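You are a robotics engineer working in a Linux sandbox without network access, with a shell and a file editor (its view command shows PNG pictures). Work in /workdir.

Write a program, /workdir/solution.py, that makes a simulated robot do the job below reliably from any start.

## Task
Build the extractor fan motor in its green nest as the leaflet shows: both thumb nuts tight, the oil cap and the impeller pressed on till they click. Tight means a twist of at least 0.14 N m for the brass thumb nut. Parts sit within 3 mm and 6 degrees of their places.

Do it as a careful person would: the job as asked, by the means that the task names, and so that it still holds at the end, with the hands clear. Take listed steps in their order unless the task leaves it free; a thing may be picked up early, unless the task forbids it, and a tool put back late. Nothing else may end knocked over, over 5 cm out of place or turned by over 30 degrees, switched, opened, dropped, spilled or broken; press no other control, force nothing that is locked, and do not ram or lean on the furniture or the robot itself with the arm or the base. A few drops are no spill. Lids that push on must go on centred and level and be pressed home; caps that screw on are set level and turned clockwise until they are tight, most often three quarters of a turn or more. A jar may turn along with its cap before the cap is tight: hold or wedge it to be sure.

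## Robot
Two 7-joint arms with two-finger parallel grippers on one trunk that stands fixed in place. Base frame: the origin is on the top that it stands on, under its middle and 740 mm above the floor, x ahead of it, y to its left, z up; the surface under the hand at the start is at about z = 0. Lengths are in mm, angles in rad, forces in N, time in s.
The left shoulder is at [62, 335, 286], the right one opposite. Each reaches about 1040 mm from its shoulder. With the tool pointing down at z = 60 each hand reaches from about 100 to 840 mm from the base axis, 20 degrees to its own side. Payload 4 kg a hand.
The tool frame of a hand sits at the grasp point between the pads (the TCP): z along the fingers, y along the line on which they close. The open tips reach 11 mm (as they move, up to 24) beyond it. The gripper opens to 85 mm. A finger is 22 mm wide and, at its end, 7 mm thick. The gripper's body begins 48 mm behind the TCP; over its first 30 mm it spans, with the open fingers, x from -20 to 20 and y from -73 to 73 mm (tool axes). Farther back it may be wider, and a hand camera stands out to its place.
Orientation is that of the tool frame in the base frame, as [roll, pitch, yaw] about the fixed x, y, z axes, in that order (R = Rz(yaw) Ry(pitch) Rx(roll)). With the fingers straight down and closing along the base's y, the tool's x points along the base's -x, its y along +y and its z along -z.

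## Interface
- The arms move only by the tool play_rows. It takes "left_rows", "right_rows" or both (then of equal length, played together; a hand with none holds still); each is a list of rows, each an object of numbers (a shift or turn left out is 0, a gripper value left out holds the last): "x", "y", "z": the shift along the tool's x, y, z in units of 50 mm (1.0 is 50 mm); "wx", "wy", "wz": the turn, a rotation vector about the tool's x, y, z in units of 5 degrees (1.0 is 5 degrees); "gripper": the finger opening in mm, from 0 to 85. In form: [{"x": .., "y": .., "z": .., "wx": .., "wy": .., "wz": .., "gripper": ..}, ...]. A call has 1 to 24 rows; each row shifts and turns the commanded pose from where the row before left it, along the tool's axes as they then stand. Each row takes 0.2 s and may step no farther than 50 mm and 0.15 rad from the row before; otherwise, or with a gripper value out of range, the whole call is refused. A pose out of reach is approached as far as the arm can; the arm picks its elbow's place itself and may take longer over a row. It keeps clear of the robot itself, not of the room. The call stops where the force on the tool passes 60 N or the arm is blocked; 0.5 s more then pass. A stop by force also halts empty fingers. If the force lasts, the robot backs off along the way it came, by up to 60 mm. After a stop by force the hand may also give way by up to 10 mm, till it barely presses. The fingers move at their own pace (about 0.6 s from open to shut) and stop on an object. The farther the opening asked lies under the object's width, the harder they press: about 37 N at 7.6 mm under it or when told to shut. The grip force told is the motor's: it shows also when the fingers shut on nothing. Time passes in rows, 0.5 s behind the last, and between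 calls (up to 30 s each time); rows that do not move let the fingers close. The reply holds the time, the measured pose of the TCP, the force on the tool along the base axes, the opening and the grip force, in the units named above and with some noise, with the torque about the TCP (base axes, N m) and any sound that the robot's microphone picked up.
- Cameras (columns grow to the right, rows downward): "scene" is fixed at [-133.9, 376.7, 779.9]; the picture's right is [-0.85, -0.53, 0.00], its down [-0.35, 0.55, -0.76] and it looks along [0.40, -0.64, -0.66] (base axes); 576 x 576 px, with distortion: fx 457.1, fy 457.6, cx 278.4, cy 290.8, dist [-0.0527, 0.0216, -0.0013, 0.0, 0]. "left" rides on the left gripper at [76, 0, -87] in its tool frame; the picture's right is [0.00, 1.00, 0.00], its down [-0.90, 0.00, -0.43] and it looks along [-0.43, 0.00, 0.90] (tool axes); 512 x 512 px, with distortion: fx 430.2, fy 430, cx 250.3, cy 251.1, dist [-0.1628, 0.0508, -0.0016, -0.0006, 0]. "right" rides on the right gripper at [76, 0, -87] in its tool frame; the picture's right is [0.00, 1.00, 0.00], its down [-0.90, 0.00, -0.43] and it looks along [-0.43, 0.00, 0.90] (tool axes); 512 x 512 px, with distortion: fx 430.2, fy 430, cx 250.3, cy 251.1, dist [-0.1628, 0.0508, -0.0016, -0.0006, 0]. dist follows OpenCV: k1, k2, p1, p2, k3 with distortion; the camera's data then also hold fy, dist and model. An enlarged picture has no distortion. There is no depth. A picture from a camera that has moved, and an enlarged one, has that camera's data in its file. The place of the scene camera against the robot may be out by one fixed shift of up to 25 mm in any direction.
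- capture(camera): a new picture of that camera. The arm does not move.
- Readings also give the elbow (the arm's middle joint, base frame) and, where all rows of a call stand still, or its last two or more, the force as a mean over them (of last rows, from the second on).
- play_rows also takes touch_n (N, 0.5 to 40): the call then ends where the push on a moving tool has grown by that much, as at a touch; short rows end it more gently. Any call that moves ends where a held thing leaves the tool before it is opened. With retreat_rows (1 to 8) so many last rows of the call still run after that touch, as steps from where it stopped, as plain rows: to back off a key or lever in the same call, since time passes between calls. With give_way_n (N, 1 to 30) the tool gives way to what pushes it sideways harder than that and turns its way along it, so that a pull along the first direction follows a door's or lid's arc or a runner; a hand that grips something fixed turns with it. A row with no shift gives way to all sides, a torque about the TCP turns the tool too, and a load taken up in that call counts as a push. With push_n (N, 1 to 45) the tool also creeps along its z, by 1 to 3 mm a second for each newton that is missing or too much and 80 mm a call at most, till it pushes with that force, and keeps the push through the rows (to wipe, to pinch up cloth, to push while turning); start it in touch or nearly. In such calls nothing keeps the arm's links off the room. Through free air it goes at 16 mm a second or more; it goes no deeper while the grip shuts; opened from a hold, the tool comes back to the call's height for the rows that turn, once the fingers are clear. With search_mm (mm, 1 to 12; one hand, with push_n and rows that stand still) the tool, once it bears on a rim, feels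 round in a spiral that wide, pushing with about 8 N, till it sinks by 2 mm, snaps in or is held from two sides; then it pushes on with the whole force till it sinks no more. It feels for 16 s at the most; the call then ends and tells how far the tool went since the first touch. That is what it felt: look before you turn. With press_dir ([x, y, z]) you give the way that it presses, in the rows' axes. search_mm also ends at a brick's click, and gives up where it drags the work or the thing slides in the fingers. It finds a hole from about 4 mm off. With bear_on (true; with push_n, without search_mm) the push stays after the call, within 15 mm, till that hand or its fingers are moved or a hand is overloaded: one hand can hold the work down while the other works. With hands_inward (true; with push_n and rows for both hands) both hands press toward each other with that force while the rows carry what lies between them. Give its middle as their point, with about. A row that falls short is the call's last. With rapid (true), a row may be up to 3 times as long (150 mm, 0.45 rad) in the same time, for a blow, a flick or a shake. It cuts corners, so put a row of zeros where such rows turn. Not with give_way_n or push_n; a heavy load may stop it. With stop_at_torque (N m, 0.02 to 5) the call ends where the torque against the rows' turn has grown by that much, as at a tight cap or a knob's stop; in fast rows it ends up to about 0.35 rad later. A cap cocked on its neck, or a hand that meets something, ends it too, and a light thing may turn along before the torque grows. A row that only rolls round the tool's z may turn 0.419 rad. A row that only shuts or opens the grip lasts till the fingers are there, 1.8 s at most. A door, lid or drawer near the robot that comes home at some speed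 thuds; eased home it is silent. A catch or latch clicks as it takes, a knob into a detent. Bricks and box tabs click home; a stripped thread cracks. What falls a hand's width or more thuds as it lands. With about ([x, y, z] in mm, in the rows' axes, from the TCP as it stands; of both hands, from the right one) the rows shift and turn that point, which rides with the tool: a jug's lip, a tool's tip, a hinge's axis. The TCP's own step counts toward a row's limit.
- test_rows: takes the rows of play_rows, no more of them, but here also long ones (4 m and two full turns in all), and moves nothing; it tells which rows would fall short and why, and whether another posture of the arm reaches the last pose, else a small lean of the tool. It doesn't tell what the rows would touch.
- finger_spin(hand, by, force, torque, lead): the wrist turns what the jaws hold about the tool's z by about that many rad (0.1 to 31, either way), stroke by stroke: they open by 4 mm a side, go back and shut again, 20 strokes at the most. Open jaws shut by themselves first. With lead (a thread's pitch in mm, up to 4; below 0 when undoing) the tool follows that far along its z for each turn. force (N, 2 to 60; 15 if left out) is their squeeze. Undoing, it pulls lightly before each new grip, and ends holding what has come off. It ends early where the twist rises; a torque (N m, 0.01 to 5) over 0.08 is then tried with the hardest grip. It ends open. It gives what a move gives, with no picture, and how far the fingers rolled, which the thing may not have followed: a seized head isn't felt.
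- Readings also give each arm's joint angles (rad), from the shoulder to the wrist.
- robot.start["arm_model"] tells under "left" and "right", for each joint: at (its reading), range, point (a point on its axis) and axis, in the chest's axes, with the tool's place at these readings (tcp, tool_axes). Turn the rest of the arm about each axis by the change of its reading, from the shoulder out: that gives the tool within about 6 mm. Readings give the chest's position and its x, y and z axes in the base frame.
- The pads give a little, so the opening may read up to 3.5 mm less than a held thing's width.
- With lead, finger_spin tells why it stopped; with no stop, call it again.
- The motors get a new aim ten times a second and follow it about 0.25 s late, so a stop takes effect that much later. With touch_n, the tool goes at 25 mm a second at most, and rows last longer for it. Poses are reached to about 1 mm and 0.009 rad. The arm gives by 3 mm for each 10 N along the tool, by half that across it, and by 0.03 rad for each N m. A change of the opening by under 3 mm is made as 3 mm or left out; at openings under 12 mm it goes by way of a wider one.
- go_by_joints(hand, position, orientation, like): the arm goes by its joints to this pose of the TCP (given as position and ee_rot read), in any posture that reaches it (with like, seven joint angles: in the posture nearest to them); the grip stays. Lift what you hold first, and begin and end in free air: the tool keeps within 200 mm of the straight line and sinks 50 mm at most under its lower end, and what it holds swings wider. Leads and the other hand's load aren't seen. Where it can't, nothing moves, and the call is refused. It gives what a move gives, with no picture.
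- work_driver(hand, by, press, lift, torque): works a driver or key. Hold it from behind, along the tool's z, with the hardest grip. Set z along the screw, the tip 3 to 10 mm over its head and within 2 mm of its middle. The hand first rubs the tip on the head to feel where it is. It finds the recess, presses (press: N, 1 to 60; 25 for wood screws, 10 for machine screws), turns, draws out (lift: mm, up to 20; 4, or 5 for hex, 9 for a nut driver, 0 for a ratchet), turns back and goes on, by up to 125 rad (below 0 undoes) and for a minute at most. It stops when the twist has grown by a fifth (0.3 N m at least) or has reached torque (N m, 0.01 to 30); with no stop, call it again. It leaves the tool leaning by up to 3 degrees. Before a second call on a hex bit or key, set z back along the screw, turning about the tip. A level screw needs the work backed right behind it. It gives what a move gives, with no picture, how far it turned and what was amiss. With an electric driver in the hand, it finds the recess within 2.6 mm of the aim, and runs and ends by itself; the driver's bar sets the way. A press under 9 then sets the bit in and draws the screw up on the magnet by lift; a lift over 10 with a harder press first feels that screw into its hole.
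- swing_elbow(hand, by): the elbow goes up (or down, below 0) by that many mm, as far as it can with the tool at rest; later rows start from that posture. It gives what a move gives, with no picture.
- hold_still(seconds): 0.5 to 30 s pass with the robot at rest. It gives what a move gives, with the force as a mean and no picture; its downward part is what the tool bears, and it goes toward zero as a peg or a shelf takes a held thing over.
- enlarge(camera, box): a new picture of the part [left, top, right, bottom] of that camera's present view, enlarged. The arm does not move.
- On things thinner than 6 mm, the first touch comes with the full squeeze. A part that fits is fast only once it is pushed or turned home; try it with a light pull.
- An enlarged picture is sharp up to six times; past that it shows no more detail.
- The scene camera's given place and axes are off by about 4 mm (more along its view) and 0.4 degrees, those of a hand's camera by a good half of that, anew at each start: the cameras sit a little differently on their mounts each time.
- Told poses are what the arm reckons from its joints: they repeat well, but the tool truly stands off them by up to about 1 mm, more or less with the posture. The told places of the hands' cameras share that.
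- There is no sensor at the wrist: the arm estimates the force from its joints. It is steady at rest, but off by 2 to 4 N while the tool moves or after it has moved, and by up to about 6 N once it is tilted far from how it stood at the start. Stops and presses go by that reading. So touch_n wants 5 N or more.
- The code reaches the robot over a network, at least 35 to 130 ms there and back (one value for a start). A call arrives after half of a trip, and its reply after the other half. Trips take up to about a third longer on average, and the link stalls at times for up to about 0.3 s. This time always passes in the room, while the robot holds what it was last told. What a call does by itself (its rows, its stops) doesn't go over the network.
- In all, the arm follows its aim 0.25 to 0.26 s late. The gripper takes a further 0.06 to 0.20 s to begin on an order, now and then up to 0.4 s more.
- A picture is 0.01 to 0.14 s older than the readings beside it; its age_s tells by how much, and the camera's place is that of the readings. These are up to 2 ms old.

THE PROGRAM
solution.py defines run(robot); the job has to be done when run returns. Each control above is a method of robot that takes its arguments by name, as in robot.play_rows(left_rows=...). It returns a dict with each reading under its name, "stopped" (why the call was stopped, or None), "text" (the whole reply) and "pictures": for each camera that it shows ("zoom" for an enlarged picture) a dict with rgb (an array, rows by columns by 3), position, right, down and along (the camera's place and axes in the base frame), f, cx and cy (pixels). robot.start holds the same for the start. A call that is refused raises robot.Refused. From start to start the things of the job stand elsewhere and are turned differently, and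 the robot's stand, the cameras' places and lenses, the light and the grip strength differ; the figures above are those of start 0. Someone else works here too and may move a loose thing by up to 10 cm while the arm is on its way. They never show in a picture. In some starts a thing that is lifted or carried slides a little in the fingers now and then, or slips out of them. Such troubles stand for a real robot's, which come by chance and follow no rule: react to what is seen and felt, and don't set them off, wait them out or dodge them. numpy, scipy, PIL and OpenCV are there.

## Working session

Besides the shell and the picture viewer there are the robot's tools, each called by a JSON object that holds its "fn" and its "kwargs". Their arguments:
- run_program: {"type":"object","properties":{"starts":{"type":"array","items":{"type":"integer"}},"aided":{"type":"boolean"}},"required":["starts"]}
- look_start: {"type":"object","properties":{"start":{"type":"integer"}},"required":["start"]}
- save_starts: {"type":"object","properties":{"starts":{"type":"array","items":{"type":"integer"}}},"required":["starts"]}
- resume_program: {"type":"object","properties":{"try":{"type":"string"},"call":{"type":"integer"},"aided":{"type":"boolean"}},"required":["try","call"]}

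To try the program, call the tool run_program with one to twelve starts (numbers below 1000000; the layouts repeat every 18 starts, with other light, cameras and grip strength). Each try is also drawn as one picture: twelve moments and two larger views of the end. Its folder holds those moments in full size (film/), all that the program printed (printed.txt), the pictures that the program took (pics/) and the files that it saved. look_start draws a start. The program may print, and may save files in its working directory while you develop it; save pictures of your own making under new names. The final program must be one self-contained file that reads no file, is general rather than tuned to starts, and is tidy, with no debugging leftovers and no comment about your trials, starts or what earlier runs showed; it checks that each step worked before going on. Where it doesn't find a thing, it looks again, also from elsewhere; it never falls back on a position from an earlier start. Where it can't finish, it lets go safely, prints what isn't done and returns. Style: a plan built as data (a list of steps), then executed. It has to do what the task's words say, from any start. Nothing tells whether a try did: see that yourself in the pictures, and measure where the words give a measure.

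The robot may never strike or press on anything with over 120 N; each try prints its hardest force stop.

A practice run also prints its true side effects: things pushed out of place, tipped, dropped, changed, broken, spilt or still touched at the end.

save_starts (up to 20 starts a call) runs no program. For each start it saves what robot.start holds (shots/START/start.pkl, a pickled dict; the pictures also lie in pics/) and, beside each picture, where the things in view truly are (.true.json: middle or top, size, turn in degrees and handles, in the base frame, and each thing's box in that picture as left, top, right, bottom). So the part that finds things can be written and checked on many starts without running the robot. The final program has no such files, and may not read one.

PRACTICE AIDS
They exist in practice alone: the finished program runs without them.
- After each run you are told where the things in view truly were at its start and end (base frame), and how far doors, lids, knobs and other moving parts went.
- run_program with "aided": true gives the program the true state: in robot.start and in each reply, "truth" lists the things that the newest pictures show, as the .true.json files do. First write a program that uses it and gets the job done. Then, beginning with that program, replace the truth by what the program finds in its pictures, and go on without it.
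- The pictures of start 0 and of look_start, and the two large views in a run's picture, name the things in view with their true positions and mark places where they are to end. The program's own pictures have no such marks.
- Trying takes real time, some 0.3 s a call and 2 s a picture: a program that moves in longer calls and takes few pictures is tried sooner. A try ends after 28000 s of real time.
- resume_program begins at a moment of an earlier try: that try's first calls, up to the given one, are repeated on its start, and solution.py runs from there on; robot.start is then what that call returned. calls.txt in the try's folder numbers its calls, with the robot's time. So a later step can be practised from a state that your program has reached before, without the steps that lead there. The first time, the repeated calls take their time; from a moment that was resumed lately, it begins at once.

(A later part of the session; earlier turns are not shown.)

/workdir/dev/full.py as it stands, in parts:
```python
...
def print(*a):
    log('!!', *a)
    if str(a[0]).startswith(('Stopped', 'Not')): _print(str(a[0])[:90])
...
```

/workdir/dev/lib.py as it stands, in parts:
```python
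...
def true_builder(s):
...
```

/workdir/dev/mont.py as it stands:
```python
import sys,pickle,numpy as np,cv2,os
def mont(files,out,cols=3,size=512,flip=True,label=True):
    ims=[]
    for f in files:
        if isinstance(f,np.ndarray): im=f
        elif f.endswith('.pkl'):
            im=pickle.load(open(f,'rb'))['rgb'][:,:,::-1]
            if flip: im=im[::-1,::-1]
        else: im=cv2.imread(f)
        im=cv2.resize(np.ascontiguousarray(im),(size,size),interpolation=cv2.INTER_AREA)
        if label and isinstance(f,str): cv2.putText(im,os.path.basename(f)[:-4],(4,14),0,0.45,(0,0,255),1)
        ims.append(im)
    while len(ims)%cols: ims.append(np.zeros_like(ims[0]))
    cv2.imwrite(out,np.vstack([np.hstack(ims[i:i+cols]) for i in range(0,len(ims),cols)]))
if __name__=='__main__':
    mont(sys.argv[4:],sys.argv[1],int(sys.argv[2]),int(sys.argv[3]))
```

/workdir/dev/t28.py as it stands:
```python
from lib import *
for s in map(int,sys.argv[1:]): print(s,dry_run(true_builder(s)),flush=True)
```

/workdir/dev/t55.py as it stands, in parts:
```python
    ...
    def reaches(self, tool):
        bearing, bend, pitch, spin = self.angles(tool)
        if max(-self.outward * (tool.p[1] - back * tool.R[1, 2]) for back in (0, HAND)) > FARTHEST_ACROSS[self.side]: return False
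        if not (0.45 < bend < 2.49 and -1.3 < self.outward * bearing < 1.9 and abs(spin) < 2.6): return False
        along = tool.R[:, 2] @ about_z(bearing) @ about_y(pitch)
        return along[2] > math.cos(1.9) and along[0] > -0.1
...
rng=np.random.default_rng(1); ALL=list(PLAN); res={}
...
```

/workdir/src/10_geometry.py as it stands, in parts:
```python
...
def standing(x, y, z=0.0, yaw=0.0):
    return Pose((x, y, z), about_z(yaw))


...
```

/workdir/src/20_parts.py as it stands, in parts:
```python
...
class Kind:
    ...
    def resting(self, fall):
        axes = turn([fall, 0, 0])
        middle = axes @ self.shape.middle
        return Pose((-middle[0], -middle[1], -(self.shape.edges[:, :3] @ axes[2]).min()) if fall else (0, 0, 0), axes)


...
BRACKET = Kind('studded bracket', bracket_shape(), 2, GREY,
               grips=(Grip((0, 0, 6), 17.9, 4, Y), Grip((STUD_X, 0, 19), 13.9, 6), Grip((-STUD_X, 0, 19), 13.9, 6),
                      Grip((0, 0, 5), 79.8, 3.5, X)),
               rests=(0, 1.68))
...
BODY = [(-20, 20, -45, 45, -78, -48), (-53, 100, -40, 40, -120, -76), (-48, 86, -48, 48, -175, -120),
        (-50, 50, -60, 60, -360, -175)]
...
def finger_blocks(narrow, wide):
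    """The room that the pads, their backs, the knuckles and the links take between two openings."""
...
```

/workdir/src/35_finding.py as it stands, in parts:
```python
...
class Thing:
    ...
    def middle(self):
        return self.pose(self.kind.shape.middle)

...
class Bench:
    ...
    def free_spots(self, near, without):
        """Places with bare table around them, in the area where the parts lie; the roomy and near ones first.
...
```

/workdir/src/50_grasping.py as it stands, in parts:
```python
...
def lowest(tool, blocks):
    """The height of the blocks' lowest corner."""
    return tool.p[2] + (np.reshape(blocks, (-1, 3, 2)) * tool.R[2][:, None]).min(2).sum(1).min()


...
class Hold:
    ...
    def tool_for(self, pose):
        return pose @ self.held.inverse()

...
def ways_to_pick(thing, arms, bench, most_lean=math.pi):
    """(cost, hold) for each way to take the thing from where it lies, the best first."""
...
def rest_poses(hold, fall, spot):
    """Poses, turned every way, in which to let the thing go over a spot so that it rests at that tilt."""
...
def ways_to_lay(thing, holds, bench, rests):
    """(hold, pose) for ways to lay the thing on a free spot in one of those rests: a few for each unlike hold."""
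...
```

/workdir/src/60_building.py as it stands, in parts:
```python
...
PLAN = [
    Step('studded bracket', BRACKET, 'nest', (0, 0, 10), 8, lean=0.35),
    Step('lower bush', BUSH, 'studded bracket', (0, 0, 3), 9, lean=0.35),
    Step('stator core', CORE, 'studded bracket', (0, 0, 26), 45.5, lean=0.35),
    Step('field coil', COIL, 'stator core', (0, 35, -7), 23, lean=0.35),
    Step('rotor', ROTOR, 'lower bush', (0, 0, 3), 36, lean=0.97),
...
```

```bash
cd /workdir; grep -l "studded bracket: the .* arm was stopped" runs/*/log.txt runs/*/printed.txt 2>/dev/null; grep -h "^pick studded bracket" runs/0[234]*/log.txt | grep -v "tilt 0 " | head; for k in "stator core" "field coil" "rotor" "bridge bracket" "bronze bush" "shaft spacer" "felt ring" "thumb nut" "oil cap" impeller; do echo "$k: $(grep -h "^pick $k" runs/0[234]*/log.txt | grep -v "tilt [0-9] " | sed 's/.*tilt \([0-9]*\) .*/\1/' | sort -n | uniq -c | awk '{printf "%s(%s) ", $2, $1}')"; done
cd dev; cat > t56.py <<'EOF'
from lib import *
s=int(sys.argv[1]); rng=np.random.default_rng(int(sys.argv[2])); step=PLAN[0]
b=true_builder(s); B=b.bench; t=next(t for t in B.loose if t.kind is BRACKET)
for k in range(4):
    t.pose=standing(*t.middle[:2],0,rng.uniform(0,6.28))@BRACKET.resting(1.68)
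    t0=time.time(); W=ways_to_pick(t,b.arms,B); print('ways',len(W),{(h.arm.side[0],BRACKET.grips.index(h.grip),round(math.degrees(h.lean))) for _,h in W},f'{time.time()-t0:.1f}s')
    t0=time.time(); L=list(itertools.islice(ways_to_lay(t,[h for _,h in W],B,[0]),36)); print('  lay upright',len(L),f'{time.time()-t0:.1f}s')
    t0=time.time(); L=list(itertools.islice(ways_to_lay(t,[h for _,h in W],B,[1.68]),18)); print('  lay lying',len(L),f'{time.time()-t0:.1f}s',flush=True)
EOF
OMP_NUM_THREADS=1 timeout 200 python3 t56.py 0 1
```

```text
runs/032_start21/log.txt
runs/032_start46/log.txt
runs/032_start5/log.txt
runs/033_start21/log.txt
runs/033_start27/log.txt
runs/033_start46/log.txt
runs/033_start5/log.txt
runs/040_start209/log.txt
runs/041_start316/log.txt
pick studded bracket at [ 407. -188.   21.] tilt 98 right lean 72 w 79.8 open 85.0 [146s]
pick studded bracket at [421. -60.   7.] tilt 96 right lean 96 w 13.9 open 25.9 [182s]
pick studded bracket at [422. -59.   7.] tilt 95 right lean 95 w 13.9 open 25.9 [215s]
pick studded bracket at [423. -59.   8.] tilt 95 right lean 60 w 79.8 open 85.0 [246s]
pick studded bracket at [ 398. -205.   35.] tilt 63 right lean 53 w 13.9 open 19.9 [154s]
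pick studded bracket at [ 418. -356.    7.] tilt 95 right lean 40 w 79.8 open 85.0 [216s]
pick studded bracket at [ 266. -408.    6.] tilt 97 right lean 87 w 13.9 open 25.9 [84s]
pick studded bracket at [ 158. -620.    7.] tilt 98 right lean 98 w 13.9 open 25.9 [119s]
pick studded bracket at [ 159. -620.    6.] tilt 97 right lean 97 w 13.9 open 25.9 [148s]
pick studded bracket at [ 159. -620.    6.] tilt 97 right lean 97 w 13.9 open 25.9 [187s]
stator core: 18(1) 
field coil: 12(1) 47(1) 89(1) 90(3) 100(1) 180(3) 
rotor: 89(2) 90(4) 
bridge bracket: 
bronze bush: 70(1) 71(2) 72(1) 89(1) 90(2) 91(1) 179(1) 180(4) 
shaft spacer: 87(2) 89(1) 92(2) 
felt ring: 90(5) 91(1) 179(5) 180(2) 
thumb nut: 12(1) 62(1) 90(10) 91(5) 180(1) 
oil cap: 90(1) 
impeller: 
ways 102 {('r', 2, 96), ('r', 1, 106), ('l', 1, 96), ('l', 3, 96), ('r', 2, 114), ('l', 2, 106), ('l', 1, 114), ('l', 3, 114), ('r', 3, 106), ('r', 2, 86), ('r', 1, 96), ('l', 1, 86), ('l', 3, 86), ('l', 2, 96), ('r', 1, 114), ('r', 3, 96), ('l', 2, 114), ('l', 1, 122), ('l', 3, 122), ('r', 1, 86), ('l', 3, 131), ('r', 3, 114), ('l', 2, 86), ('r', 2, 106), ('l', 1, 106), ('l', 3, 106), ('r', 3, 86), ('l', 2, 122)} 0.7s
  lay upright 0 0.0s
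  lay lying 18 0.1s
ways 91 {('l', 3, 78), ('r', 2, 96), ('l', 1, 96), ('l', 3, 96), ('l', 1, 114), ('r', 1, 78), ('r', 2, 86), ('l', 2, 78), ('r', 1, 96), ('l', 1, 86), ('l', 3, 86), ('l', 2, 96), ('r', 3, 78), ('r', 3, 96), ('l', 3, 61), ('r', 1, 86), ('l', 3, 70), ('l', 2, 86), ('l', 1, 106), ('l', 3, 106), ('r', 3, 86), ('r', 2, 78), ('l', 1, 78)} 0.6s
  lay upright 0 0.0s
  lay lying 18 0.1s
ways 107 {('l', 3, 78), ('r', 2, 96), ('r', 3, 61), ('r', 3, 70), ('l', 1, 96), ('l', 3, 96), ('l', 2, 106), ('r', 1, 78), ('r', 3, 51), ('r', 2, 86), ('l', 2, 78), ('r', 1, 96), ('l', 1, 86), ('l', 3, 86), ('l', 2, 96), ('r', 3, 78), ('r', 3, 96), ('l', 3, 61), ('r', 1, 86), ('l', 3, 70), ('l', 2, 86), ('r', 3, 86), ('r', 2, 78), ('l', 1, 78)} 0.7s
  lay upright 0 0.2s
  lay lying 18 0.1s
ways 93 {('l', 3, 78), ('r', 2, 96), ('l', 1, 96), ('l', 3, 96), ('l', 1, 114), ('r', 1, 78), ('r', 2, 86), ('l', 2, 78), ('r', 1, 96), ('l', 1, 86), ('l', 3, 86), ('l', 2, 96), ('r', 3, 78), ('r', 3, 96), ('l', 3, 61), ('r', 1, 86), ('l', 3, 70), ('l', 2, 86), ('l', 1, 106), ('l', 3, 106), ('r', 3, 86), ('r', 2, 78), ('l', 1, 78)} 0.6s
  lay upright 0 0.0s
  lay lying 18 0.1s
```

```bash
cd /workdir/dev; cat > t56.py <<'EOF'
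from lib import *
s=int(sys.argv[1]); rng=np.random.default_rng(int(sys.argv[2])); step=PLAN[0]
b=true_builder(s); B=b.bench; t=next(t for t in B.loose if t.kind is BRACKET); arm=b.arms[0]
t.pose=standing(*t.middle[:2],0,rng.uniform(0,6.28))@BRACKET.resting(1.68)
W=ways_to_pick(t,b.arms,B); print('spots',[p[:2].tolist() for p in B.free_spots(t.middle,t)[:48:6]])
for hold,pose in list(itertools.islice(ways_to_lay(t,[h for _,h in W],B,[1.68]),18)):
    t.pose=pose; V=ways_to_pick(t,b.arms,B); H=[h for _,h in V if h.lean<1.05]
    L=list(itertools.islice(ways_to_lay(t,[h for _,h in V],B,[0]),36))
    print(pose.p.round(),'axis',pose.R[:,2].round(1),{(h.arm.side[0],BRACKET.grips.index(h.grip),round(math.degrees(h.lean))) for h in H},len(L))
    for h in H[:1]:
        sp=B.free_spots(t.middle,t)[0]; P=list(rest_poses(h,0,sp)); print('    rest poses',len(P),'z',P and P[0].p[2],'reach',sum(h.arm.reaches(h.tool_for(p)) for p in P),'low',P and (lowest(h.tool_for(P[0]),BODY),lowest(h.tool_for(P[0]),finger_blocks(79.8,83.8))))
EOF
OMP_NUM_THREADS=1 timeout 200 python3 t56.py 0 1; grep -A12 "tilt 95 right lean 40" ../runs/03*/log.txt | cut -c1-150 | grep -v fit | head
```

```text
spots [[240.0, 60.0], [240.0, 40.0], [220.0, -120.0], [360.0, 20.0], [340.0, 0.0], [160.0, -20.0], [220.0, -140.0], [200.0, -120.0]]
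[226.  27.  10.] axis [ 0.4  0.9 -0.1] set() 0
[240.  25.  10.] axis [ 0.   1.  -0.1] set() 0
[215.  35.  10.] axis [ 0.7  0.7 -0.1] set() 0
[254.  27.  10.] axis [-0.4  0.9 -0.1] set() 0
[207.  46.  10.] axis [ 0.9  0.4 -0.1] set() 0
[205.  60.  10.] axis [ 1.  -0.  -0.1] {('r', 3, 51), ('r', 3, 41)} 0
    rest poses 16 z 7.513565855233075 reach 3 low (np.float64(-12.163753385424073), np.float64(1.5))
[265.  35.  10.] axis [-0.7  0.7 -0.1] set() 0
[207.  26.  10.] axis [ 0.9  0.4 -0.1] set() 0
[254.   7.  10.] axis [-0.4  0.9 -0.1] set() 0
[207.  74.  10.] axis [ 0.9 -0.4 -0.1] {('r', 3, 51)} 0
    rest poses 16 z 7.513565855233086 reach 3 low (np.float64(-12.16375338542408), np.float64(1.5))
[273.  46.  10.] axis [-0.9  0.4 -0.1] set() 0
[215.  85.  10.] axis [ 0.7 -0.7 -0.1] set() 0
[226.  27.  10.] axis [ 0.4  0.9 -0.1] set() 0
[240.  25.  10.] axis [ 0.   1.  -0.1] set() 0
[215.  35.  10.] axis [ 0.7  0.7 -0.1] set() 0
[254.  27.  10.] axis [-0.4  0.9 -0.1] set() 0
[207.  46.  10.] axis [ 0.9  0.4 -0.1] set() 0
[205.  60.  10.] axis [ 1.  -0.  -0.1] {('r', 3, 51), ('r', 3, 41)} 0
    rest poses 16 z 7.513565855233075 reach 3 low (np.float64(-12.163753385424073), np.float64(1.5))
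../runs/033_start27/log.txt:pick studded bracket at [ 418. -356.    7.] tilt 95 right lean 40 w 79.8 open 85.0 [216s]
../runs/033_start27/log.txt-   grip force 28.3
../runs/033_start27/log.txt-lay_down  [226s]
../runs/033_start27/log.txt-inspect studded bracket [ 360. -280.   44.] [236s]
../runs/033_start27/log.txt-  id06 True [([362.0, -279.0, 37.0], 0, 0.56), ([362.0, -279.0, 37.0], 0, 0.56)] true [([359.0, -278.0, 36.0], 0, 68.0)] 8
../runs/033_start27/log.txt-pick studded bracket at [ 362. -279.   37.] tilt 0 right lean 0 w 17.9 open 29.9 [251s]
../runs/033_start27/log.txt-insert studded bracket [261s]
```

```bash
cd /workdir/dev; cp -r ../src ../backup/src_047; (OMP_NUM_THREADS=1 timeout 500 python3 t28.py 0 1 2 3 4 5 6 7 8 > ../tmp/dry_old1.txt 2>&1 & OMP_NUM_THREADS=1 timeout 500 python3 t28.py 9 10 11 12 13 14 15 16 17 > ../tmp/dry_old2.txt 2>&1; wait); cat ../tmp/dry_old1.txt ../tmp/dry_old2.txt
```

```text
0  brac:r0 bush:r0 core:r0 coil:r35>r0 roto:r0 spac:r0 brac:r18 nut:l0 nut:r0 bush:r0 ring:r0 cap:l0 impe:r0
1  brac:r10* bush:r0 core:r10 coil:r0 roto:r0 spac:r26>r0 brac:r0 nut:l0 nut:r35>r0 bush:r18>r0 ring:r35>r0 cap:r0 impe:r0
2  brac:l18* bush:r0 core:r0 coil:l0 roto:r0 spac:r0 brac:r0 nut:r0 nut:r18>r0 bush:r0 ring:r0 cap:r10>r0 impe:r0
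3  brac:r0* bush:r10 core:r0 coil:r35>l0 roto:r0 spac:r0 brac:r35>r0 nut:r0 nut:r26>r0 bush:r0 ring:r0 cap:r0 impe:r0
4  brac:l10* bush:r0 core:r0 coil:l0 roto:r0 spac:l0 brac:r0* nut:r0 nut:r18>r0 bush:r0 ring:r0 cap:r0 impe:r0
5  brac:r0* bush:r0 core:r18* coil:r0 roto:r0 spac:r0 brac:r0 nut:r55>r0 nut:r10>r0 bush:r10>r0 ring:r0 cap:r26>r0 impe:r0
6  brac:r0 bush:l10 core:r0 coil:r26>r0 roto:r0 spac:r10>r0 brac:r0 nut:r0 nut:r0 bush:r35>r0 ring:r0 cap:r35>r0 impe:r0
7  brac:r0 bush:l10 core:r0 coil:r0 roto:r0 spac:r0 brac:r10 nut:r0 nut:l0 bush:r35>r0 ring:r0 cap:FAIL(list index out of range) impe:r0
8  brac:r0 bush:r0 core:r35>r0 coil:r0 roto:r0 spac:r0 brac:r18 nut:r0 nut:r0 bush:r0 ring:r0 cap:r0 impe:r0
9  brac:r35*>r0 bush:r0 core:r0 coil:l0 roto:r10 spac:l0 brac:r0 nut:r0 nut:r35>r0 bush:r0 ring:r0 cap:r18>r0 impe:r0
10  brac:r18* bush:r0 core:r0 coil:r0 roto:r0 spac:r0 brac:r0 nut:r0 nut:r0 bush:r26>r0 ring:r10>r0 cap:r0 impe:r0
11  brac:FAIL(list index out of range) bush:r0 core:r18 coil:r0>r0 roto:r0 spac:r0 brac:l18 nut:r0 nut:r10>r0 bush:FAIL(list index out of range) ring:r35>r0 cap:r0 impe:r0
12  brac:r0* bush:r0 core:r0 coil:r0 roto:r0 spac:r10>r0 brac:l18* nut:l0 nut:r0 bush:r0 ring:l0 cap:r0 impe:r0
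13  brac:r10* bush:r0 core:r0 coil:r0 roto:r0 spac:r0 brac:r0 nut:r26>r0 nut:r10>r0 bush:r0 ring:r35>r0 cap:r26>r0 impe:r0
14  brac:r18* bush:r0 core:r0 coil:r0 roto:r10 spac:l0 brac:l10 nut:r0 nut:r0 bush:r0 ring:r0 cap:r0 impe:r0
15  brac:r0 bush:l0 core:l18 coil:r0 roto:r0 spac:r0 brac:l18 nut:r0 nut:r0 bush:r0 ring:r0 cap:r18>r0 impe:r0
16  brac:r0 bush:r0 core:r35>r0 coil:r10>r0 roto:r0 spac:r0 brac:r0 nut:r0 nut:r0 bush:r0 ring:r0 cap:r26>r0 impe:r0
17  brac:r0 bush:r0 core:r0 coil:r0 roto:r0 spac:r0 brac:r18 nut:r0 nut:r18>r0 bush:r10>r0 ring:r0 cap:r35>r0 impe:r0
```

```bash
cd /workdir && wc -l src/*.py && diff -r src backup/src_047 && echo same; ls runs | tail -5; cat src/00_head.py src/10_geometry.py src/20_parts.py
```

```text
    13 src/00_head.py
   281 src/10_geometry.py
   215 src/20_parts.py
   219 src/30_vision.py
   400 src/35_finding.py
   206 src/40_arm.py
   226 src/50_grasping.py
   580 src/60_building.py
  2140 total
same
046_start1022
046_start1023
046_start1024
046_start1025
047_start1014
"""Builds the extractor fan motor in its green nest, step by step as the leaflet shows."""
import itertools
import math
from contextlib import suppress
from dataclasses import dataclass
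from functools import cached_property, lru_cache

import cv2
import numpy as np
from scipy.spatial import KDTree
from scipy.spatial.transform import Rotation


# ---------------------------------------------------------------- geometry

UP = np.array([0.0, 0.0, 1.0])


def unit(v):
    v = np.asarray(v, float)
    return v / np.maximum(np.linalg.norm(v, axis=-1, keepdims=True), 1e-9)


def apart(a, b):
    """The distance between two places, as seen from above."""
    return math.hypot(a[0] - b[0], a[1] - b[1])


def turn(vector):
    return Rotation.from_rotvec(vector).as_matrix()


def turn_of(matrix):
    return Rotation.from_matrix(matrix).as_rotvec()


def about_y(angle):
    c, s = math.cos(angle), math.sin(angle)
    return np.array([[c, 0, s], [0, 1, 0], [-s, 0, c]])


def about_z(angle):
    c, s = math.cos(angle), math.sin(angle)
    return np.array([[c, -s, 0], [s, c, 0], [0, 0, 1]])


def swing(a, b):
    """The shortest turn that takes direction a to direction b."""
    axis = np.cross(a, b)
    if np.linalg.norm(axis) < 1e-6 and np.dot(a, b) < 0:
        axis = np.cross(a, [1.0, 0.3, 0.1])
    return turn(unit(axis) * math.acos(np.clip(np.dot(a, b), -1, 1)))


def all_round(count):
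    """Directions spread evenly over the sphere."""
    z, angle = np.linspace(1, -1, count), np.arange(count) * math.pi * (3 - math.sqrt(5))
    return np.column_stack([np.sqrt(1 - z * z) * np.cos(angle), np.sqrt(1 - z * z) * np.sin(angle), z])


class Pose:
    """A place p (mm) and axes R."""

    def __init__(self, p=(0, 0, 0), R=None):
        self.p = np.array(p, float)
        self.R = np.eye(3) if R is None else R

    def __matmul__(self, other):
        return Pose(self.R @ other.p + self.p, self.R @ other.R)

    def __call__(self, points):
        return np.asarray(points, float) @ self.R.T + self.p

    def inverse(self):
        back = np.linalg.inv(self.R)
        return Pose(-back @ self.p, back)

    def shifted(self, by):
        return Pose(self.p + by, self.R)

    def raised(self, by):
        return self.shifted(UP * by)

    @property
    def yaw(self):
        level = swing(self.R[:, 2], UP) @ self.R
        return math.atan2(level[1, 0], level[0, 0])

    @property
    def tilt(self):
        return math.acos(np.clip(self.R[2, 2], -1, 1))


def standing(x, y, z=0.0, yaw=0.0):
    return Pose((x, y, z), about_z(yaw))


# ---------------------------------------------------------------- solids

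def line_samples(a, b, pitch):
    a, b = np.array(a, float), np.array(b, float)
    n = max(1, round(np.linalg.norm(b - a) / pitch))
    share = (np.arange(n) + 0.5)[:, None] / n
    return np.hstack([a + share * (b - a), np.tile(unit(b - a), (n, 1))])


class Region:
    """A flat figure with a quick test for points well inside it."""

    def __init__(self, outline):
        self.outline = np.array(outline, float)
        self.grain = max(0.04, np.ptp(self.outline, axis=0).max() / 1500)
        self.origin = self.outline.min(0) - 3 * self.grain

    @cached_property
    def mask(self):
        corners = (self.outline - self.origin) / self.grain
        mask = np.zeros(corners.max(0).astype(int)[::-1] + 5, np.uint8)
        cv2.fillPoly(mask, [np.round(corners * 16).astype(np.int32)], 1, shift=4)
        return cv2.erode(mask, np.ones((5, 5), np.uint8)) > 0

    def holds(self, a, b):
        i = np.clip((a - self.origin[0]) / self.grain + 0.5, 0, self.mask.shape[1] - 1)
        j = np.clip((b - self.origin[1]) / self.grain + 0.5, 0, self.mask.shape[0] - 1)
        return self.mask[j.astype(int), i.astype(int)]


class Lathe:
    """A turned solid, given by its (radius, height) profile; plain lists corners that show no edge."""

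    def __init__(self, profile, x=0.0, y=0.0, plain=()):
        self.profile, self.centre, self.plain = np.array(profile, float), np.array([x, y, 0.0]), plain
        r, z = self.profile.T
        self.low = self.centre + [-r.max(), -r.max(), z.min()]
        self.high = self.centre + [r.max(), r.max(), z.max()]
        self.region = Region(np.where(self.profile[:, :1] == 0, self.profile - [1, 0], self.profile))

    def holds(self, points):
        d = points - self.centre
        return self.region.holds(np.hypot(d[:, 0], d[:, 1]), d[:, 2])

    def edges(self, pitch):
        found = []
        for k, (r, z) in enumerate(self.profile):
            if r > 0 and k not in self.plain:
                a = np.linspace(0, 2 * math.pi, max(8, round(2 * math.pi * r / pitch)), endpoint=False)
                c, s = np.cos(a), np.sin(a)
                found.append(np.column_stack([r * c, r * s, z + 0 * a, -s, c, 0 * a]) + [*self.centre, 0, 0, 0])
        return found

    def outlines(self, eye, pitch):
        """The lines along which the round walls turn away from the eye."""
        found = []
        d = eye - self.centre
        for (r, z0), (r1, z1) in zip(self.profile, self.profile[1:]):
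            if r > 0 and r == r1 and z1 > z0 and math.hypot(d[0], d[1]) > 1.2 * r:
                for side in (-1, 1):
                    a = math.atan2(d[1], d[0]) + side * math.acos(r / math.hypot(d[0], d[1]))
                    foot = self.centre + [r * math.cos(a), r * math.sin(a), 0]
                    found.append(line_samples(foot + UP * z0, foot + UP * z1, pitch))
        return found


class Roller:
    """A round bar along x, of which only the outline shows."""

    def __init__(self, half_length, y, z, radius):
        self.centre, self.radius = np.array([0.0, y, z]), radius
        self.low, self.high = (self.centre + side * np.array([half_length, radius, radius]) for side in (-1, 1))

    def holds(self, points):
        d = points - self.centre
        return (np.abs(d[:, 0]) < self.high[0]) & (np.hypot(d[:, 1], d[:, 2]) < self.radius - 0.08)

    def edges(self, pitch):
        return []

    def outlines(self, eye, pitch):
        aside = self.radius * unit(np.cross(eye - self.centre, (1, 0, 0)))
        end, middles = self.high * (1, 0, 0), (self.centre + aside, self.centre - aside)
        return [line_samples(middle - end, middle + end, pitch) for middle in middles]


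class Prism:
    """A flat outline drawn up from z0 to z1."""

    def __init__(self, outline, z0, z1, uprights=True):
        self.region, self.uprights = Region(outline), uprights
        self.low = np.append(self.region.outline.min(0), z0)
        self.high = np.append(self.region.outline.max(0), z1)

    def holds(self, points):
        between = (points[:, 2] > self.low[2] + 0.08) & (points[:, 2] < self.high[2] - 0.08)
        return between & self.region.holds(points[:, 0], points[:, 1])

    def edges(self, pitch):
        found, corners = [], self.region.outline
        for a, b in zip(corners, np.roll(corners, -1, 0)):
            found += [line_samples([*a, z], [*b, z], pitch) for z in (self.low[2], self.high[2])]
            if self.uprights:
                found.append(line_samples([*a, self.low[2]], [*a, self.high[2]], pitch))
        return found

    def outlines(self, eye, pitch):
        return []


def box(x0, x1, y0, y1, z0, z1, uprights=True):
    return Prism([(x0, y0), (x1, y0), (x1, y1), (x0, y1)], z0, z1, uprights)


def mirrored(half):
    """A whole outline from its half at x > 0."""
    return list(half) + [(-x, y) for x, y in half[::-1]]


class Shape:
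    """Solids less hollows. It knows which of its edges an eye can see.

    lines are further edges; cores are solids that hide things but show no edges; screens hide other things only.
    """

    def __init__(self, solids, hollows=(), lines=(), cores=(), screens=(), pitch=1.0):
        self.solids, self.hollows, self.lines, self.pitch = list(solids), list(hollows), lines, pitch
        self.bulk = self.solids + list(cores)
        ends = np.reshape(lines, (-1, 3))
        self.low = np.vstack([s.low for s in self.bulk] + [ends]).min(0)
        self.high = np.vstack([s.high for s in self.bulk] + [ends]).max(0)
        self.middle = (self.low + self.high) / 2
        self.cover = Shape(self.bulk + list(screens)) if screens else self

    def holds(self, points):
        inside = np.zeros(len(points), bool)
        for solid in self.bulk:
            inside |= solid.holds(points)
        for hollow in self.hollows:
            inside &= ~hollow.holds(points)
        return inside

    @property
    def block(self):
        """Its bounds as (x0, x1, y0, y1, z0, z1)."""
        return np.column_stack([self.low, self.high]).ravel()

    @cached_property
    def edges(self):
        found = [e for s in self.solids + self.hollows for e in s.edges(self.pitch)]
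        return np.vstack(found + [line_samples(a, b, self.pitch) for a, b in self.lines])

    @cached_property
    def lumps(self):
        """Point sets whose convex hulls make up the shape, roughly."""
        lumps = [np.vstack(edges)[:, :3] for solid in self.bulk if (edges := solid.edges(3.0))]
        return lumps + ([np.reshape(self.lines, (-1, 3))] if self.lines else [])

    @cached_property
    def cloud(self):
        """Points on the edges and through the inside, for keeping clear of the shape."""
        inner = [np.stack(np.meshgrid(*(np.linspace(a + 0.2, b - 0.2, 1 + math.ceil((b - a) / 6))
                                        for a, b in zip(s.low, s.high))), -1).reshape(-1, 3) for s in self.bulk]
        grid = np.vstack(inner)
        points = np.vstack([grid[self.holds(grid)], self.samples(np.array([1e3, 0, 0]))[:, :3]])
        return points[np.unique(np.round(points / 1.8), axis=0, return_index=True)[1]]

    def samples(self, eye):
        """Rows of (point, direction) on the edges and outlines, hidden ones too."""
        return np.vstack([self.edges] + [e for s in self.solids for e in s.outlines(eye, self.pitch)])

    def showing(self, eye):
        """The samples that the shape itself does not hide."""
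        samples = self.samples(eye)
        return samples[~self.hides(samples[:, :3], eye) & ~self.holds(samples[:, :3])]

    def hides(self, points, eye):
        rays = eye - points
        length = np.linalg.norm(rays, axis=1)
        rays = rays / length[:, None] + 1e-9
        hidden = np.zeros(len(points), bool)
        for solid in self.bulk:
            a, b = (solid.low - points) / rays, (solid.high - points) / rays
            enter = np.maximum(np.minimum(a, b).max(1), 0.3)
            leave = np.minimum(np.maximum(a, b).min(1), length)
            hit = np.flatnonzero((leave > enter) & ~hidden)
            if len(hit):
                steps = np.linspace(0.01, 0.98, 14) ** 1.5
                t = enter[hit, None] + steps * (leave - enter)[hit, None]
                probes = (points[hit, None] + t[..., None] * rays[hit, None]).reshape(-1, 3)
                inside = solid.holds(probes)
                for hollow in self.hollows:
                    inside &= ~hollow.holds(probes)
                hidden[hit] = inside.reshape(len(hit), -1).any(1)
        return hidden


# ---------------------------------------------------------------- the parts
# Each part's origin lies at its foot, on its axis. The nest's x runs along the studs, its y toward the posts.

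STUD_X, STUD_TOP, SHAFT_TOP = 32.0, 71.0, 95.0


def nest_shape():
    solids = [box(-67.75, 67.75, -34.8, 59.65, 1.2, 8, uprights=False)]
    pocket = [(22.3, -15.25), (46.1, -15.25), (46.1, 15.25), (22.3, 15.25),
              (22.3, 9.5), (41, 9.5), (41, -9.5), (22.3, -9.5)]
    bolt = [(4.4 * math.sin(k * math.pi / 3), 4.4 * math.cos(k * math.pi / 3)) for k in range(6)]
    for side in (-1, 1):
        solids.append(Lathe([(0, 10), (4.95, 10), (4.95, 34.7), (0, 34.7)], side * 33, 36, plain=(1,)))
        solids.append(Prism([(side * x, y) for x, y in pocket], 10, 17.5))
        solids += [Prism(np.add(bolt, (side * 58, y)), 10, 12.5) for y in (-25, 50)]
    return Shape(solids, pitch=1.8)


def bracket_shape():
    solids = [Lathe([(6.4, 3), (8.85, 3), (8.85, 11.8), (7.3, 11.8), (6.4, 10.7)])]
    stud = [(0, 25.9), (2.4, 25.9), (2.4, 69.6), (1.5, STUD_TOP), (0, STUD_TOP)]
    for side in (-1, 1):
        solids += [box(side * 8.6, side * 39.85, -8.8, 8.8, 0.1, 9, uprights=False),
                   Lathe([(0, 9), (6.92, 9), (6.92, 24.9), (6.23, 25.9), (0, 25.9)], side * STUD_X),
                   Lathe(stud, side * STUD_X, plain=(2,))]
    return Shape(solids, cores=[box(-9, 9, -8.8, 8.8, 0, 3)], pitch=1.2)


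def core_shape():
    half = [(36.3, -20), (39, -17), (39, 42.6), (36.3, 45), (21, 45),
            (21, 40), (27, 40), (27, 30), (21, 30), (21, 20)]
    holes = [Lathe([(0, -0.4), (r, -0.4), (r, 0), (r, 16), (r, 16.4), (0, 16.4)], x, plain=(1, 4))
             for r, x in ((14.5, 0), (2.83, STUD_X), (2.83, -STUD_X))]
    return Shape([Prism(mirrored(half), 0, 16)], holes, pitch=1.5)


def coil_shape():
    solids = [Roller(14, y, z, 4) for y in (-7.7, 7.7) for z in (6.4, 27.8)]
    for side in (-1, 1):
        solids += [box(side * 18.26, side * 20.12, -12.6, 12.6, 0.3, 33.8),
                   box(side * 20.12, side * 26.27, -4.25, 4.25, 9.8, 23.2),
                   box(side * 17.95, side * 18.9, 15, 24.7, 14.5, 19, uprights=False)]
    return Shape(solids, cores=[box(-17, 17, -11, 11, 6, 28), box(-17, 17, -8, 8, 3, 31)], pitch=1.2)


def rotor_shape():
    return Shape([Lathe([(0, 0), (2, 0), (3, 1), (3, 17), (0, 17)], plain=(1, 3)),
                  Lathe([(0, 17), (11.5, 17), (13.05, 18.3), (13.05, 20), (13.95, 20), (13.95, 36), (13.05, 36),
                         (13.05, 37.7), (11.5, 39), (0, 39)], plain=(3, 6)),
                  Lathe([(0, 39), (3, 39), (3, 94), (2, SHAFT_TOP), (0, SHAFT_TOP)])])


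def bridge_shape():
    solids = [Lathe([(6.4, 14), (11.82, 14), (11.82, 27), (7.32, 27), (6.4, 26)])]
    for side in (-1, 1):
        solids += [Lathe([(2.95, 0), (7.9, 0), (7.9, 19), (2.95, 19)], side * STUD_X),
                   box(side * 9, side * 28, -6.55, 6.55, 11.8, 18.6, uprights=False)]
    return Shape(solids)


def impeller_shape():
    blade = np.array([(7.3, -3.5, 1.6), (22.1, -10.5, 1.6), (32.1, -14.2, 1.9), (41.15, -9, 4.1), (42.2, 0, 6.5),
                      (40.95, 10, 9.1), (32.7, 14.5, 11), (24.3, 12.4, 11.5), (7.2, 3.75, 11.2)])
    blades = [blade @ about_z(k * 2 * math.pi / 5).T for k in range(5)]
    hub = Lathe([(0, 0), (9, 0), (9, 12.7), (9, 22.4), (7.5, 24), (0, 24)], plain=(1,))
    return Shape([hub], lines=[pair for b in blades for pair in zip(b, b[1:])],
                 screens=[Prism(b[:, :2], 2, 11) for b in blades])


def ring_shape(*profile, plain=()):
    return Shape([Lathe(profile, plain=plain)], pitch=0.7)


@dataclass(eq=False)
class Grip:
    """Pads close on a width round point, along across (None: any way square to the axis); tips go bite beyond it."""
    point: tuple
    width: float
    bite: float
    across: tuple = None
    soft: bool = False

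    @property
    def shut(self):
        """The opening to ask for: a firm grip, or a light one on a soft thing."""
        return max(0.0, self.width - (3 if self.soft else 8))


@dataclass
class Tint:
    """Ranges of a colour against the table's: hue in degrees (0 is red, 90 yellow), the others as logarithms."""
    hue: tuple
    strength: tuple
    brightness: tuple

    def matches(self, red, green, blue):
        colour = math.degrees(math.atan2(green - blue, red - green)), math.hypot(green - blue, red - green), green
        ranges = self.hue, self.strength, self.brightness
        return all(low <= value <= high for value, (low, high) in zip(colour, ranges))


@dataclass(eq=False)
class Kind:
    """folds counts the like positions round the axis (0: round); rests are the tilts at which it can lie by itself;
    brass marks points whose colour tells the front from the back; a two-ended part is the same upside down."""
    name: str
    shape: Shape
    folds: int
    tint: Tint
    grips: tuple = ()
    rests: tuple = (0,)
    count: int = 1
    brass: list = None
    two_ended: bool = False

    @property
    def size(self):
        return np.linalg.norm(self.shape.high - self.shape.low)

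    def resting(self, fall):
        axes = turn([fall, 0, 0])
        middle = axes @ self.shape.middle
        return Pose((-middle[0], -middle[1], -(self.shape.edges[:, :3] @ axes[2]).min()) if fall else (0, 0, 0), axes)


GREY = Tint((-180, 180), (0, 0.13), (-0.8, 0.6))
SIDE, OVER = math.pi / 2, math.pi
X, Y, Z = (1, 0, 0), (0, 1, 0), (0, 0, 1)

NEST = Kind('nest', nest_shape(), 1, Tint((135, 180), (0.12, 0.7), (-1, 0)))
BLOCK = Kind('rotor block', Shape([box(-25, 25, -25, 25, 0, 20)], pitch=1.5), 4,
             Tint((35, 62), (0.2, 0.6), (-0.7, 0.1)))
BRACKET = Kind('studded bracket', bracket_shape(), 2, GREY,
               grips=(Grip((0, 0, 6), 17.9, 4, Y), Grip((STUD_X, 0, 19), 13.9, 6), Grip((-STUD_X, 0, 19), 13.9, 6),
                      Grip((0, 0, 5), 79.8, 3.5, X)),
               rests=(0, 1.68))
CORE = Kind('stator core', core_shape(), 1, GREY,
            grips=(Grip((0, 0, 9), 40, 6, Y), Grip((0, 10, 9), 78, 6, X), Grip((0, 5, 8), 16, 8, Z)),
            two_ended=True)
COIL = Kind('field coil', coil_shape(), 1, Tint((-160, -85), (0.16, 1.1), (-1.3, 0.2)),
            grips=(Grip((0, 0, 29), 40.1, 4.8, X), Grip((0, 0, 17), 52.5, 5, X), Grip((0, 0, 20), 23.6, 8, Y),
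                   Grip((0, 0, 17), 30, 6, Z)),
            rests=(0, SIDE), brass=[(x, y, 18) for x in (-18.5, 18.5) for y in (19, 21, 23)], two_ended=True)
ROTOR = Kind('rotor', rotor_shape(), 0, GREY, grips=(Grip((0, 0, 62), 6, 10), Grip((0, 0, 28), 28, 6)), rests=(SIDE,))
BRIDGE = Kind('bridge bracket', bridge_shape(), 2, GREY,
              grips=(Grip((0, 0, 21.5), 23.6, 5.5), Grip((0, 0, 11), 79.7, 5, X), Grip((0, 0, 20.5), 13, 4, Z)),
              rests=(0, SIDE, OVER))
IMPELLER = Kind('impeller', impeller_shape(), 5, GREY, grips=(Grip((0, 0, 18), 18, 4.5),), rests=(0, OVER))
BUSH = Kind('bronze bush',
            ring_shape((3.25, 0), (5.1, 0), (6.1, 1), (6.1, 9.1), (9, 9.1), (9, 16.65), (8.73, 17), (4.46, 17),
                       (3.25, 15.8)),
            0, Tint((35, 64), (0.25, 1), (-0.9, 0.5)),
            grips=(Grip((0, 0, 13.4), 17.9, 3.0), Grip((0, 0, 5), 12.2, 3), Grip((0, 0, 8.5), 17, 5, Z)),
            rests=(0, SIDE, 1.22, OVER), count=2)
SPACER = Kind('shaft spacer',
              ring_shape((3.35, 0), (5.75, 0), (6.02, 0.2), (6.02, 9.65), (5.75, 10), (4.17, 10), (3.35, 9.15)),
              0, Tint((-20, 22), (0.25, 1.5), (-1.8, -0.2)),
              grips=(Grip((0, 0, 6), 12, 4), Grip((0, 0, 5), 10, 4, Z)), rests=(0, SIDE), two_ended=True)
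FELT = Kind('felt ring',
            ring_shape((3.45, 0), (8.6, 0), (8.83, 0.2), (8.83, 7.55), (8.58, 8), (4.28, 8), (3.45, 7.1)),
            0, Tint((40, 125), (0.03, 0.2), (-0.15, 0.5)),
            grips=(Grip((0, 0, 4.5), 17.6, 2.8, soft=True), Grip((0, 0, 4), 8, 5, Z, soft=True)),
            rests=(0, SIDE), two_ended=True)
NUT = Kind('thumb nut',
           ring_shape((2.9, 0), (6, 0), (6, 8), (10.06, 8.2), (10.06, 19), (9.97, 19), (9.97, 19.6), (9.71, 20),
                      (3.15, 20), (2.9, 19.5), plain=(4, 5)),
           0, Tint((64, 98), (0.22, 1.1), (-0.7, 0.7)),
           grips=(Grip((0, 0, 15), 20, 4.5), Grip((0, 0, 4), 12, 3), Grip((0, 0, 10), 20, 5, Z)),
           rests=(0, SIDE, OVER), count=2)
CAP = Kind('oil cap',
           ring_shape((10.47, 0), (12.25, 0), (12.5, 0.2), (12.5, 18.7), (12.24, 19), (3.95, 19), (3.7, 18.7),
                      (3.7, 17.6), (4.8, 16.6), (9.45, 16.6), (9.45, 1.05), plain=(7, 9)),
           0, Tint((-180, 180), (0, 0.13), (-1.8, -0.4)),
           grips=(Grip((0, 0, 12.5), 24.8, 5.5), Grip((0, 0, 9.5), 19, 6, Z)), rests=(0, SIDE, OVER))
SHAFT_END = Shape([Lathe([(0, 80), (3, 80), (3, 94), (2, SHAFT_TOP), (0, SHAFT_TOP)], plain=(1,))], pitch=0.3)
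KINDS = (NEST, BLOCK, CORE, IMPELLER, COIL, BRACKET, BRIDGE, ROTOR, CAP, NUT, BUSH, FELT, SPACER)


# ---------------------------------------------------------------- the gripper, in tool axes
# Blocks are (x0, x1, y0, y1, z0, z1).

BODY = [(-20, 20, -45, 45, -78, -48), (-53, 100, -40, 40, -120, -76), (-48, 86, -48, 48, -175, -120),
        (-50, 50, -60, 60, -360, -175)]


def tip_reach(opening):
    """How far the finger tips stand out beyond the TCP."""
    return 24.3 - 57.15 + math.sqrt(57.15 ** 2 - (opening / 2 - 5.9) ** 2)


def finger_blocks(narrow, wide):
    """The room that the pads, their backs, the knuckles and the links take between two openings."""
    a, b, far, near = narrow / 2, wide / 2, tip_reach(narrow), tip_reach(wide)
    one = [(-11, 11, a, b + 7, near - 37.5, far), (-8, 8, a + 6, b + 13.5, near - 45, far - 6.5),
           (-17.5, 17.5, a, b + 18, near - 56, far - 39), (-13.5, 13.5, a + 14, b + 33, near - 62, far - 43),
           (-20, 20, min(a, 8), max(b + 33, 62), -80, far - 56)]
    return one + [(x0, x1, -y1, -y0, z0, z1) for x0, x1, y0, y1, z0, z1 in one]


@lru_cache(maxsize=32)
def fingers_shape(opening):
    grown = np.array(finger_blocks(opening, opening)) + 0.5 * np.array([-1, 1, -1, 1, -1, 1])
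    return Shape([box(*block) for block in grown])


def pads_shape(opening):
    """The edges of the two pads that the hand's own camera sees."""
    tip, lines = tip_reach(opening), []
    for side in (-1, 1):
        face, seam, back = (side * (opening / 2 + d) for d in (0.2, 1.75, 6.87))
        root = tip - 37.55
        lines += [((11, back, root + 1), (11, back, tip - 5)), ((11, seam, root + 1), (11, seam, tip - 5)),
                  ((11, seam, root), (11, back, root)), ((10, seam, root), (7, seam, root)),
                  ((-11, face, tip - 5), (-11, face, root + 4)), ((-7, face, tip), (7, face, tip))]
    return Shape([], lines=lines, pitch=0.6)
```

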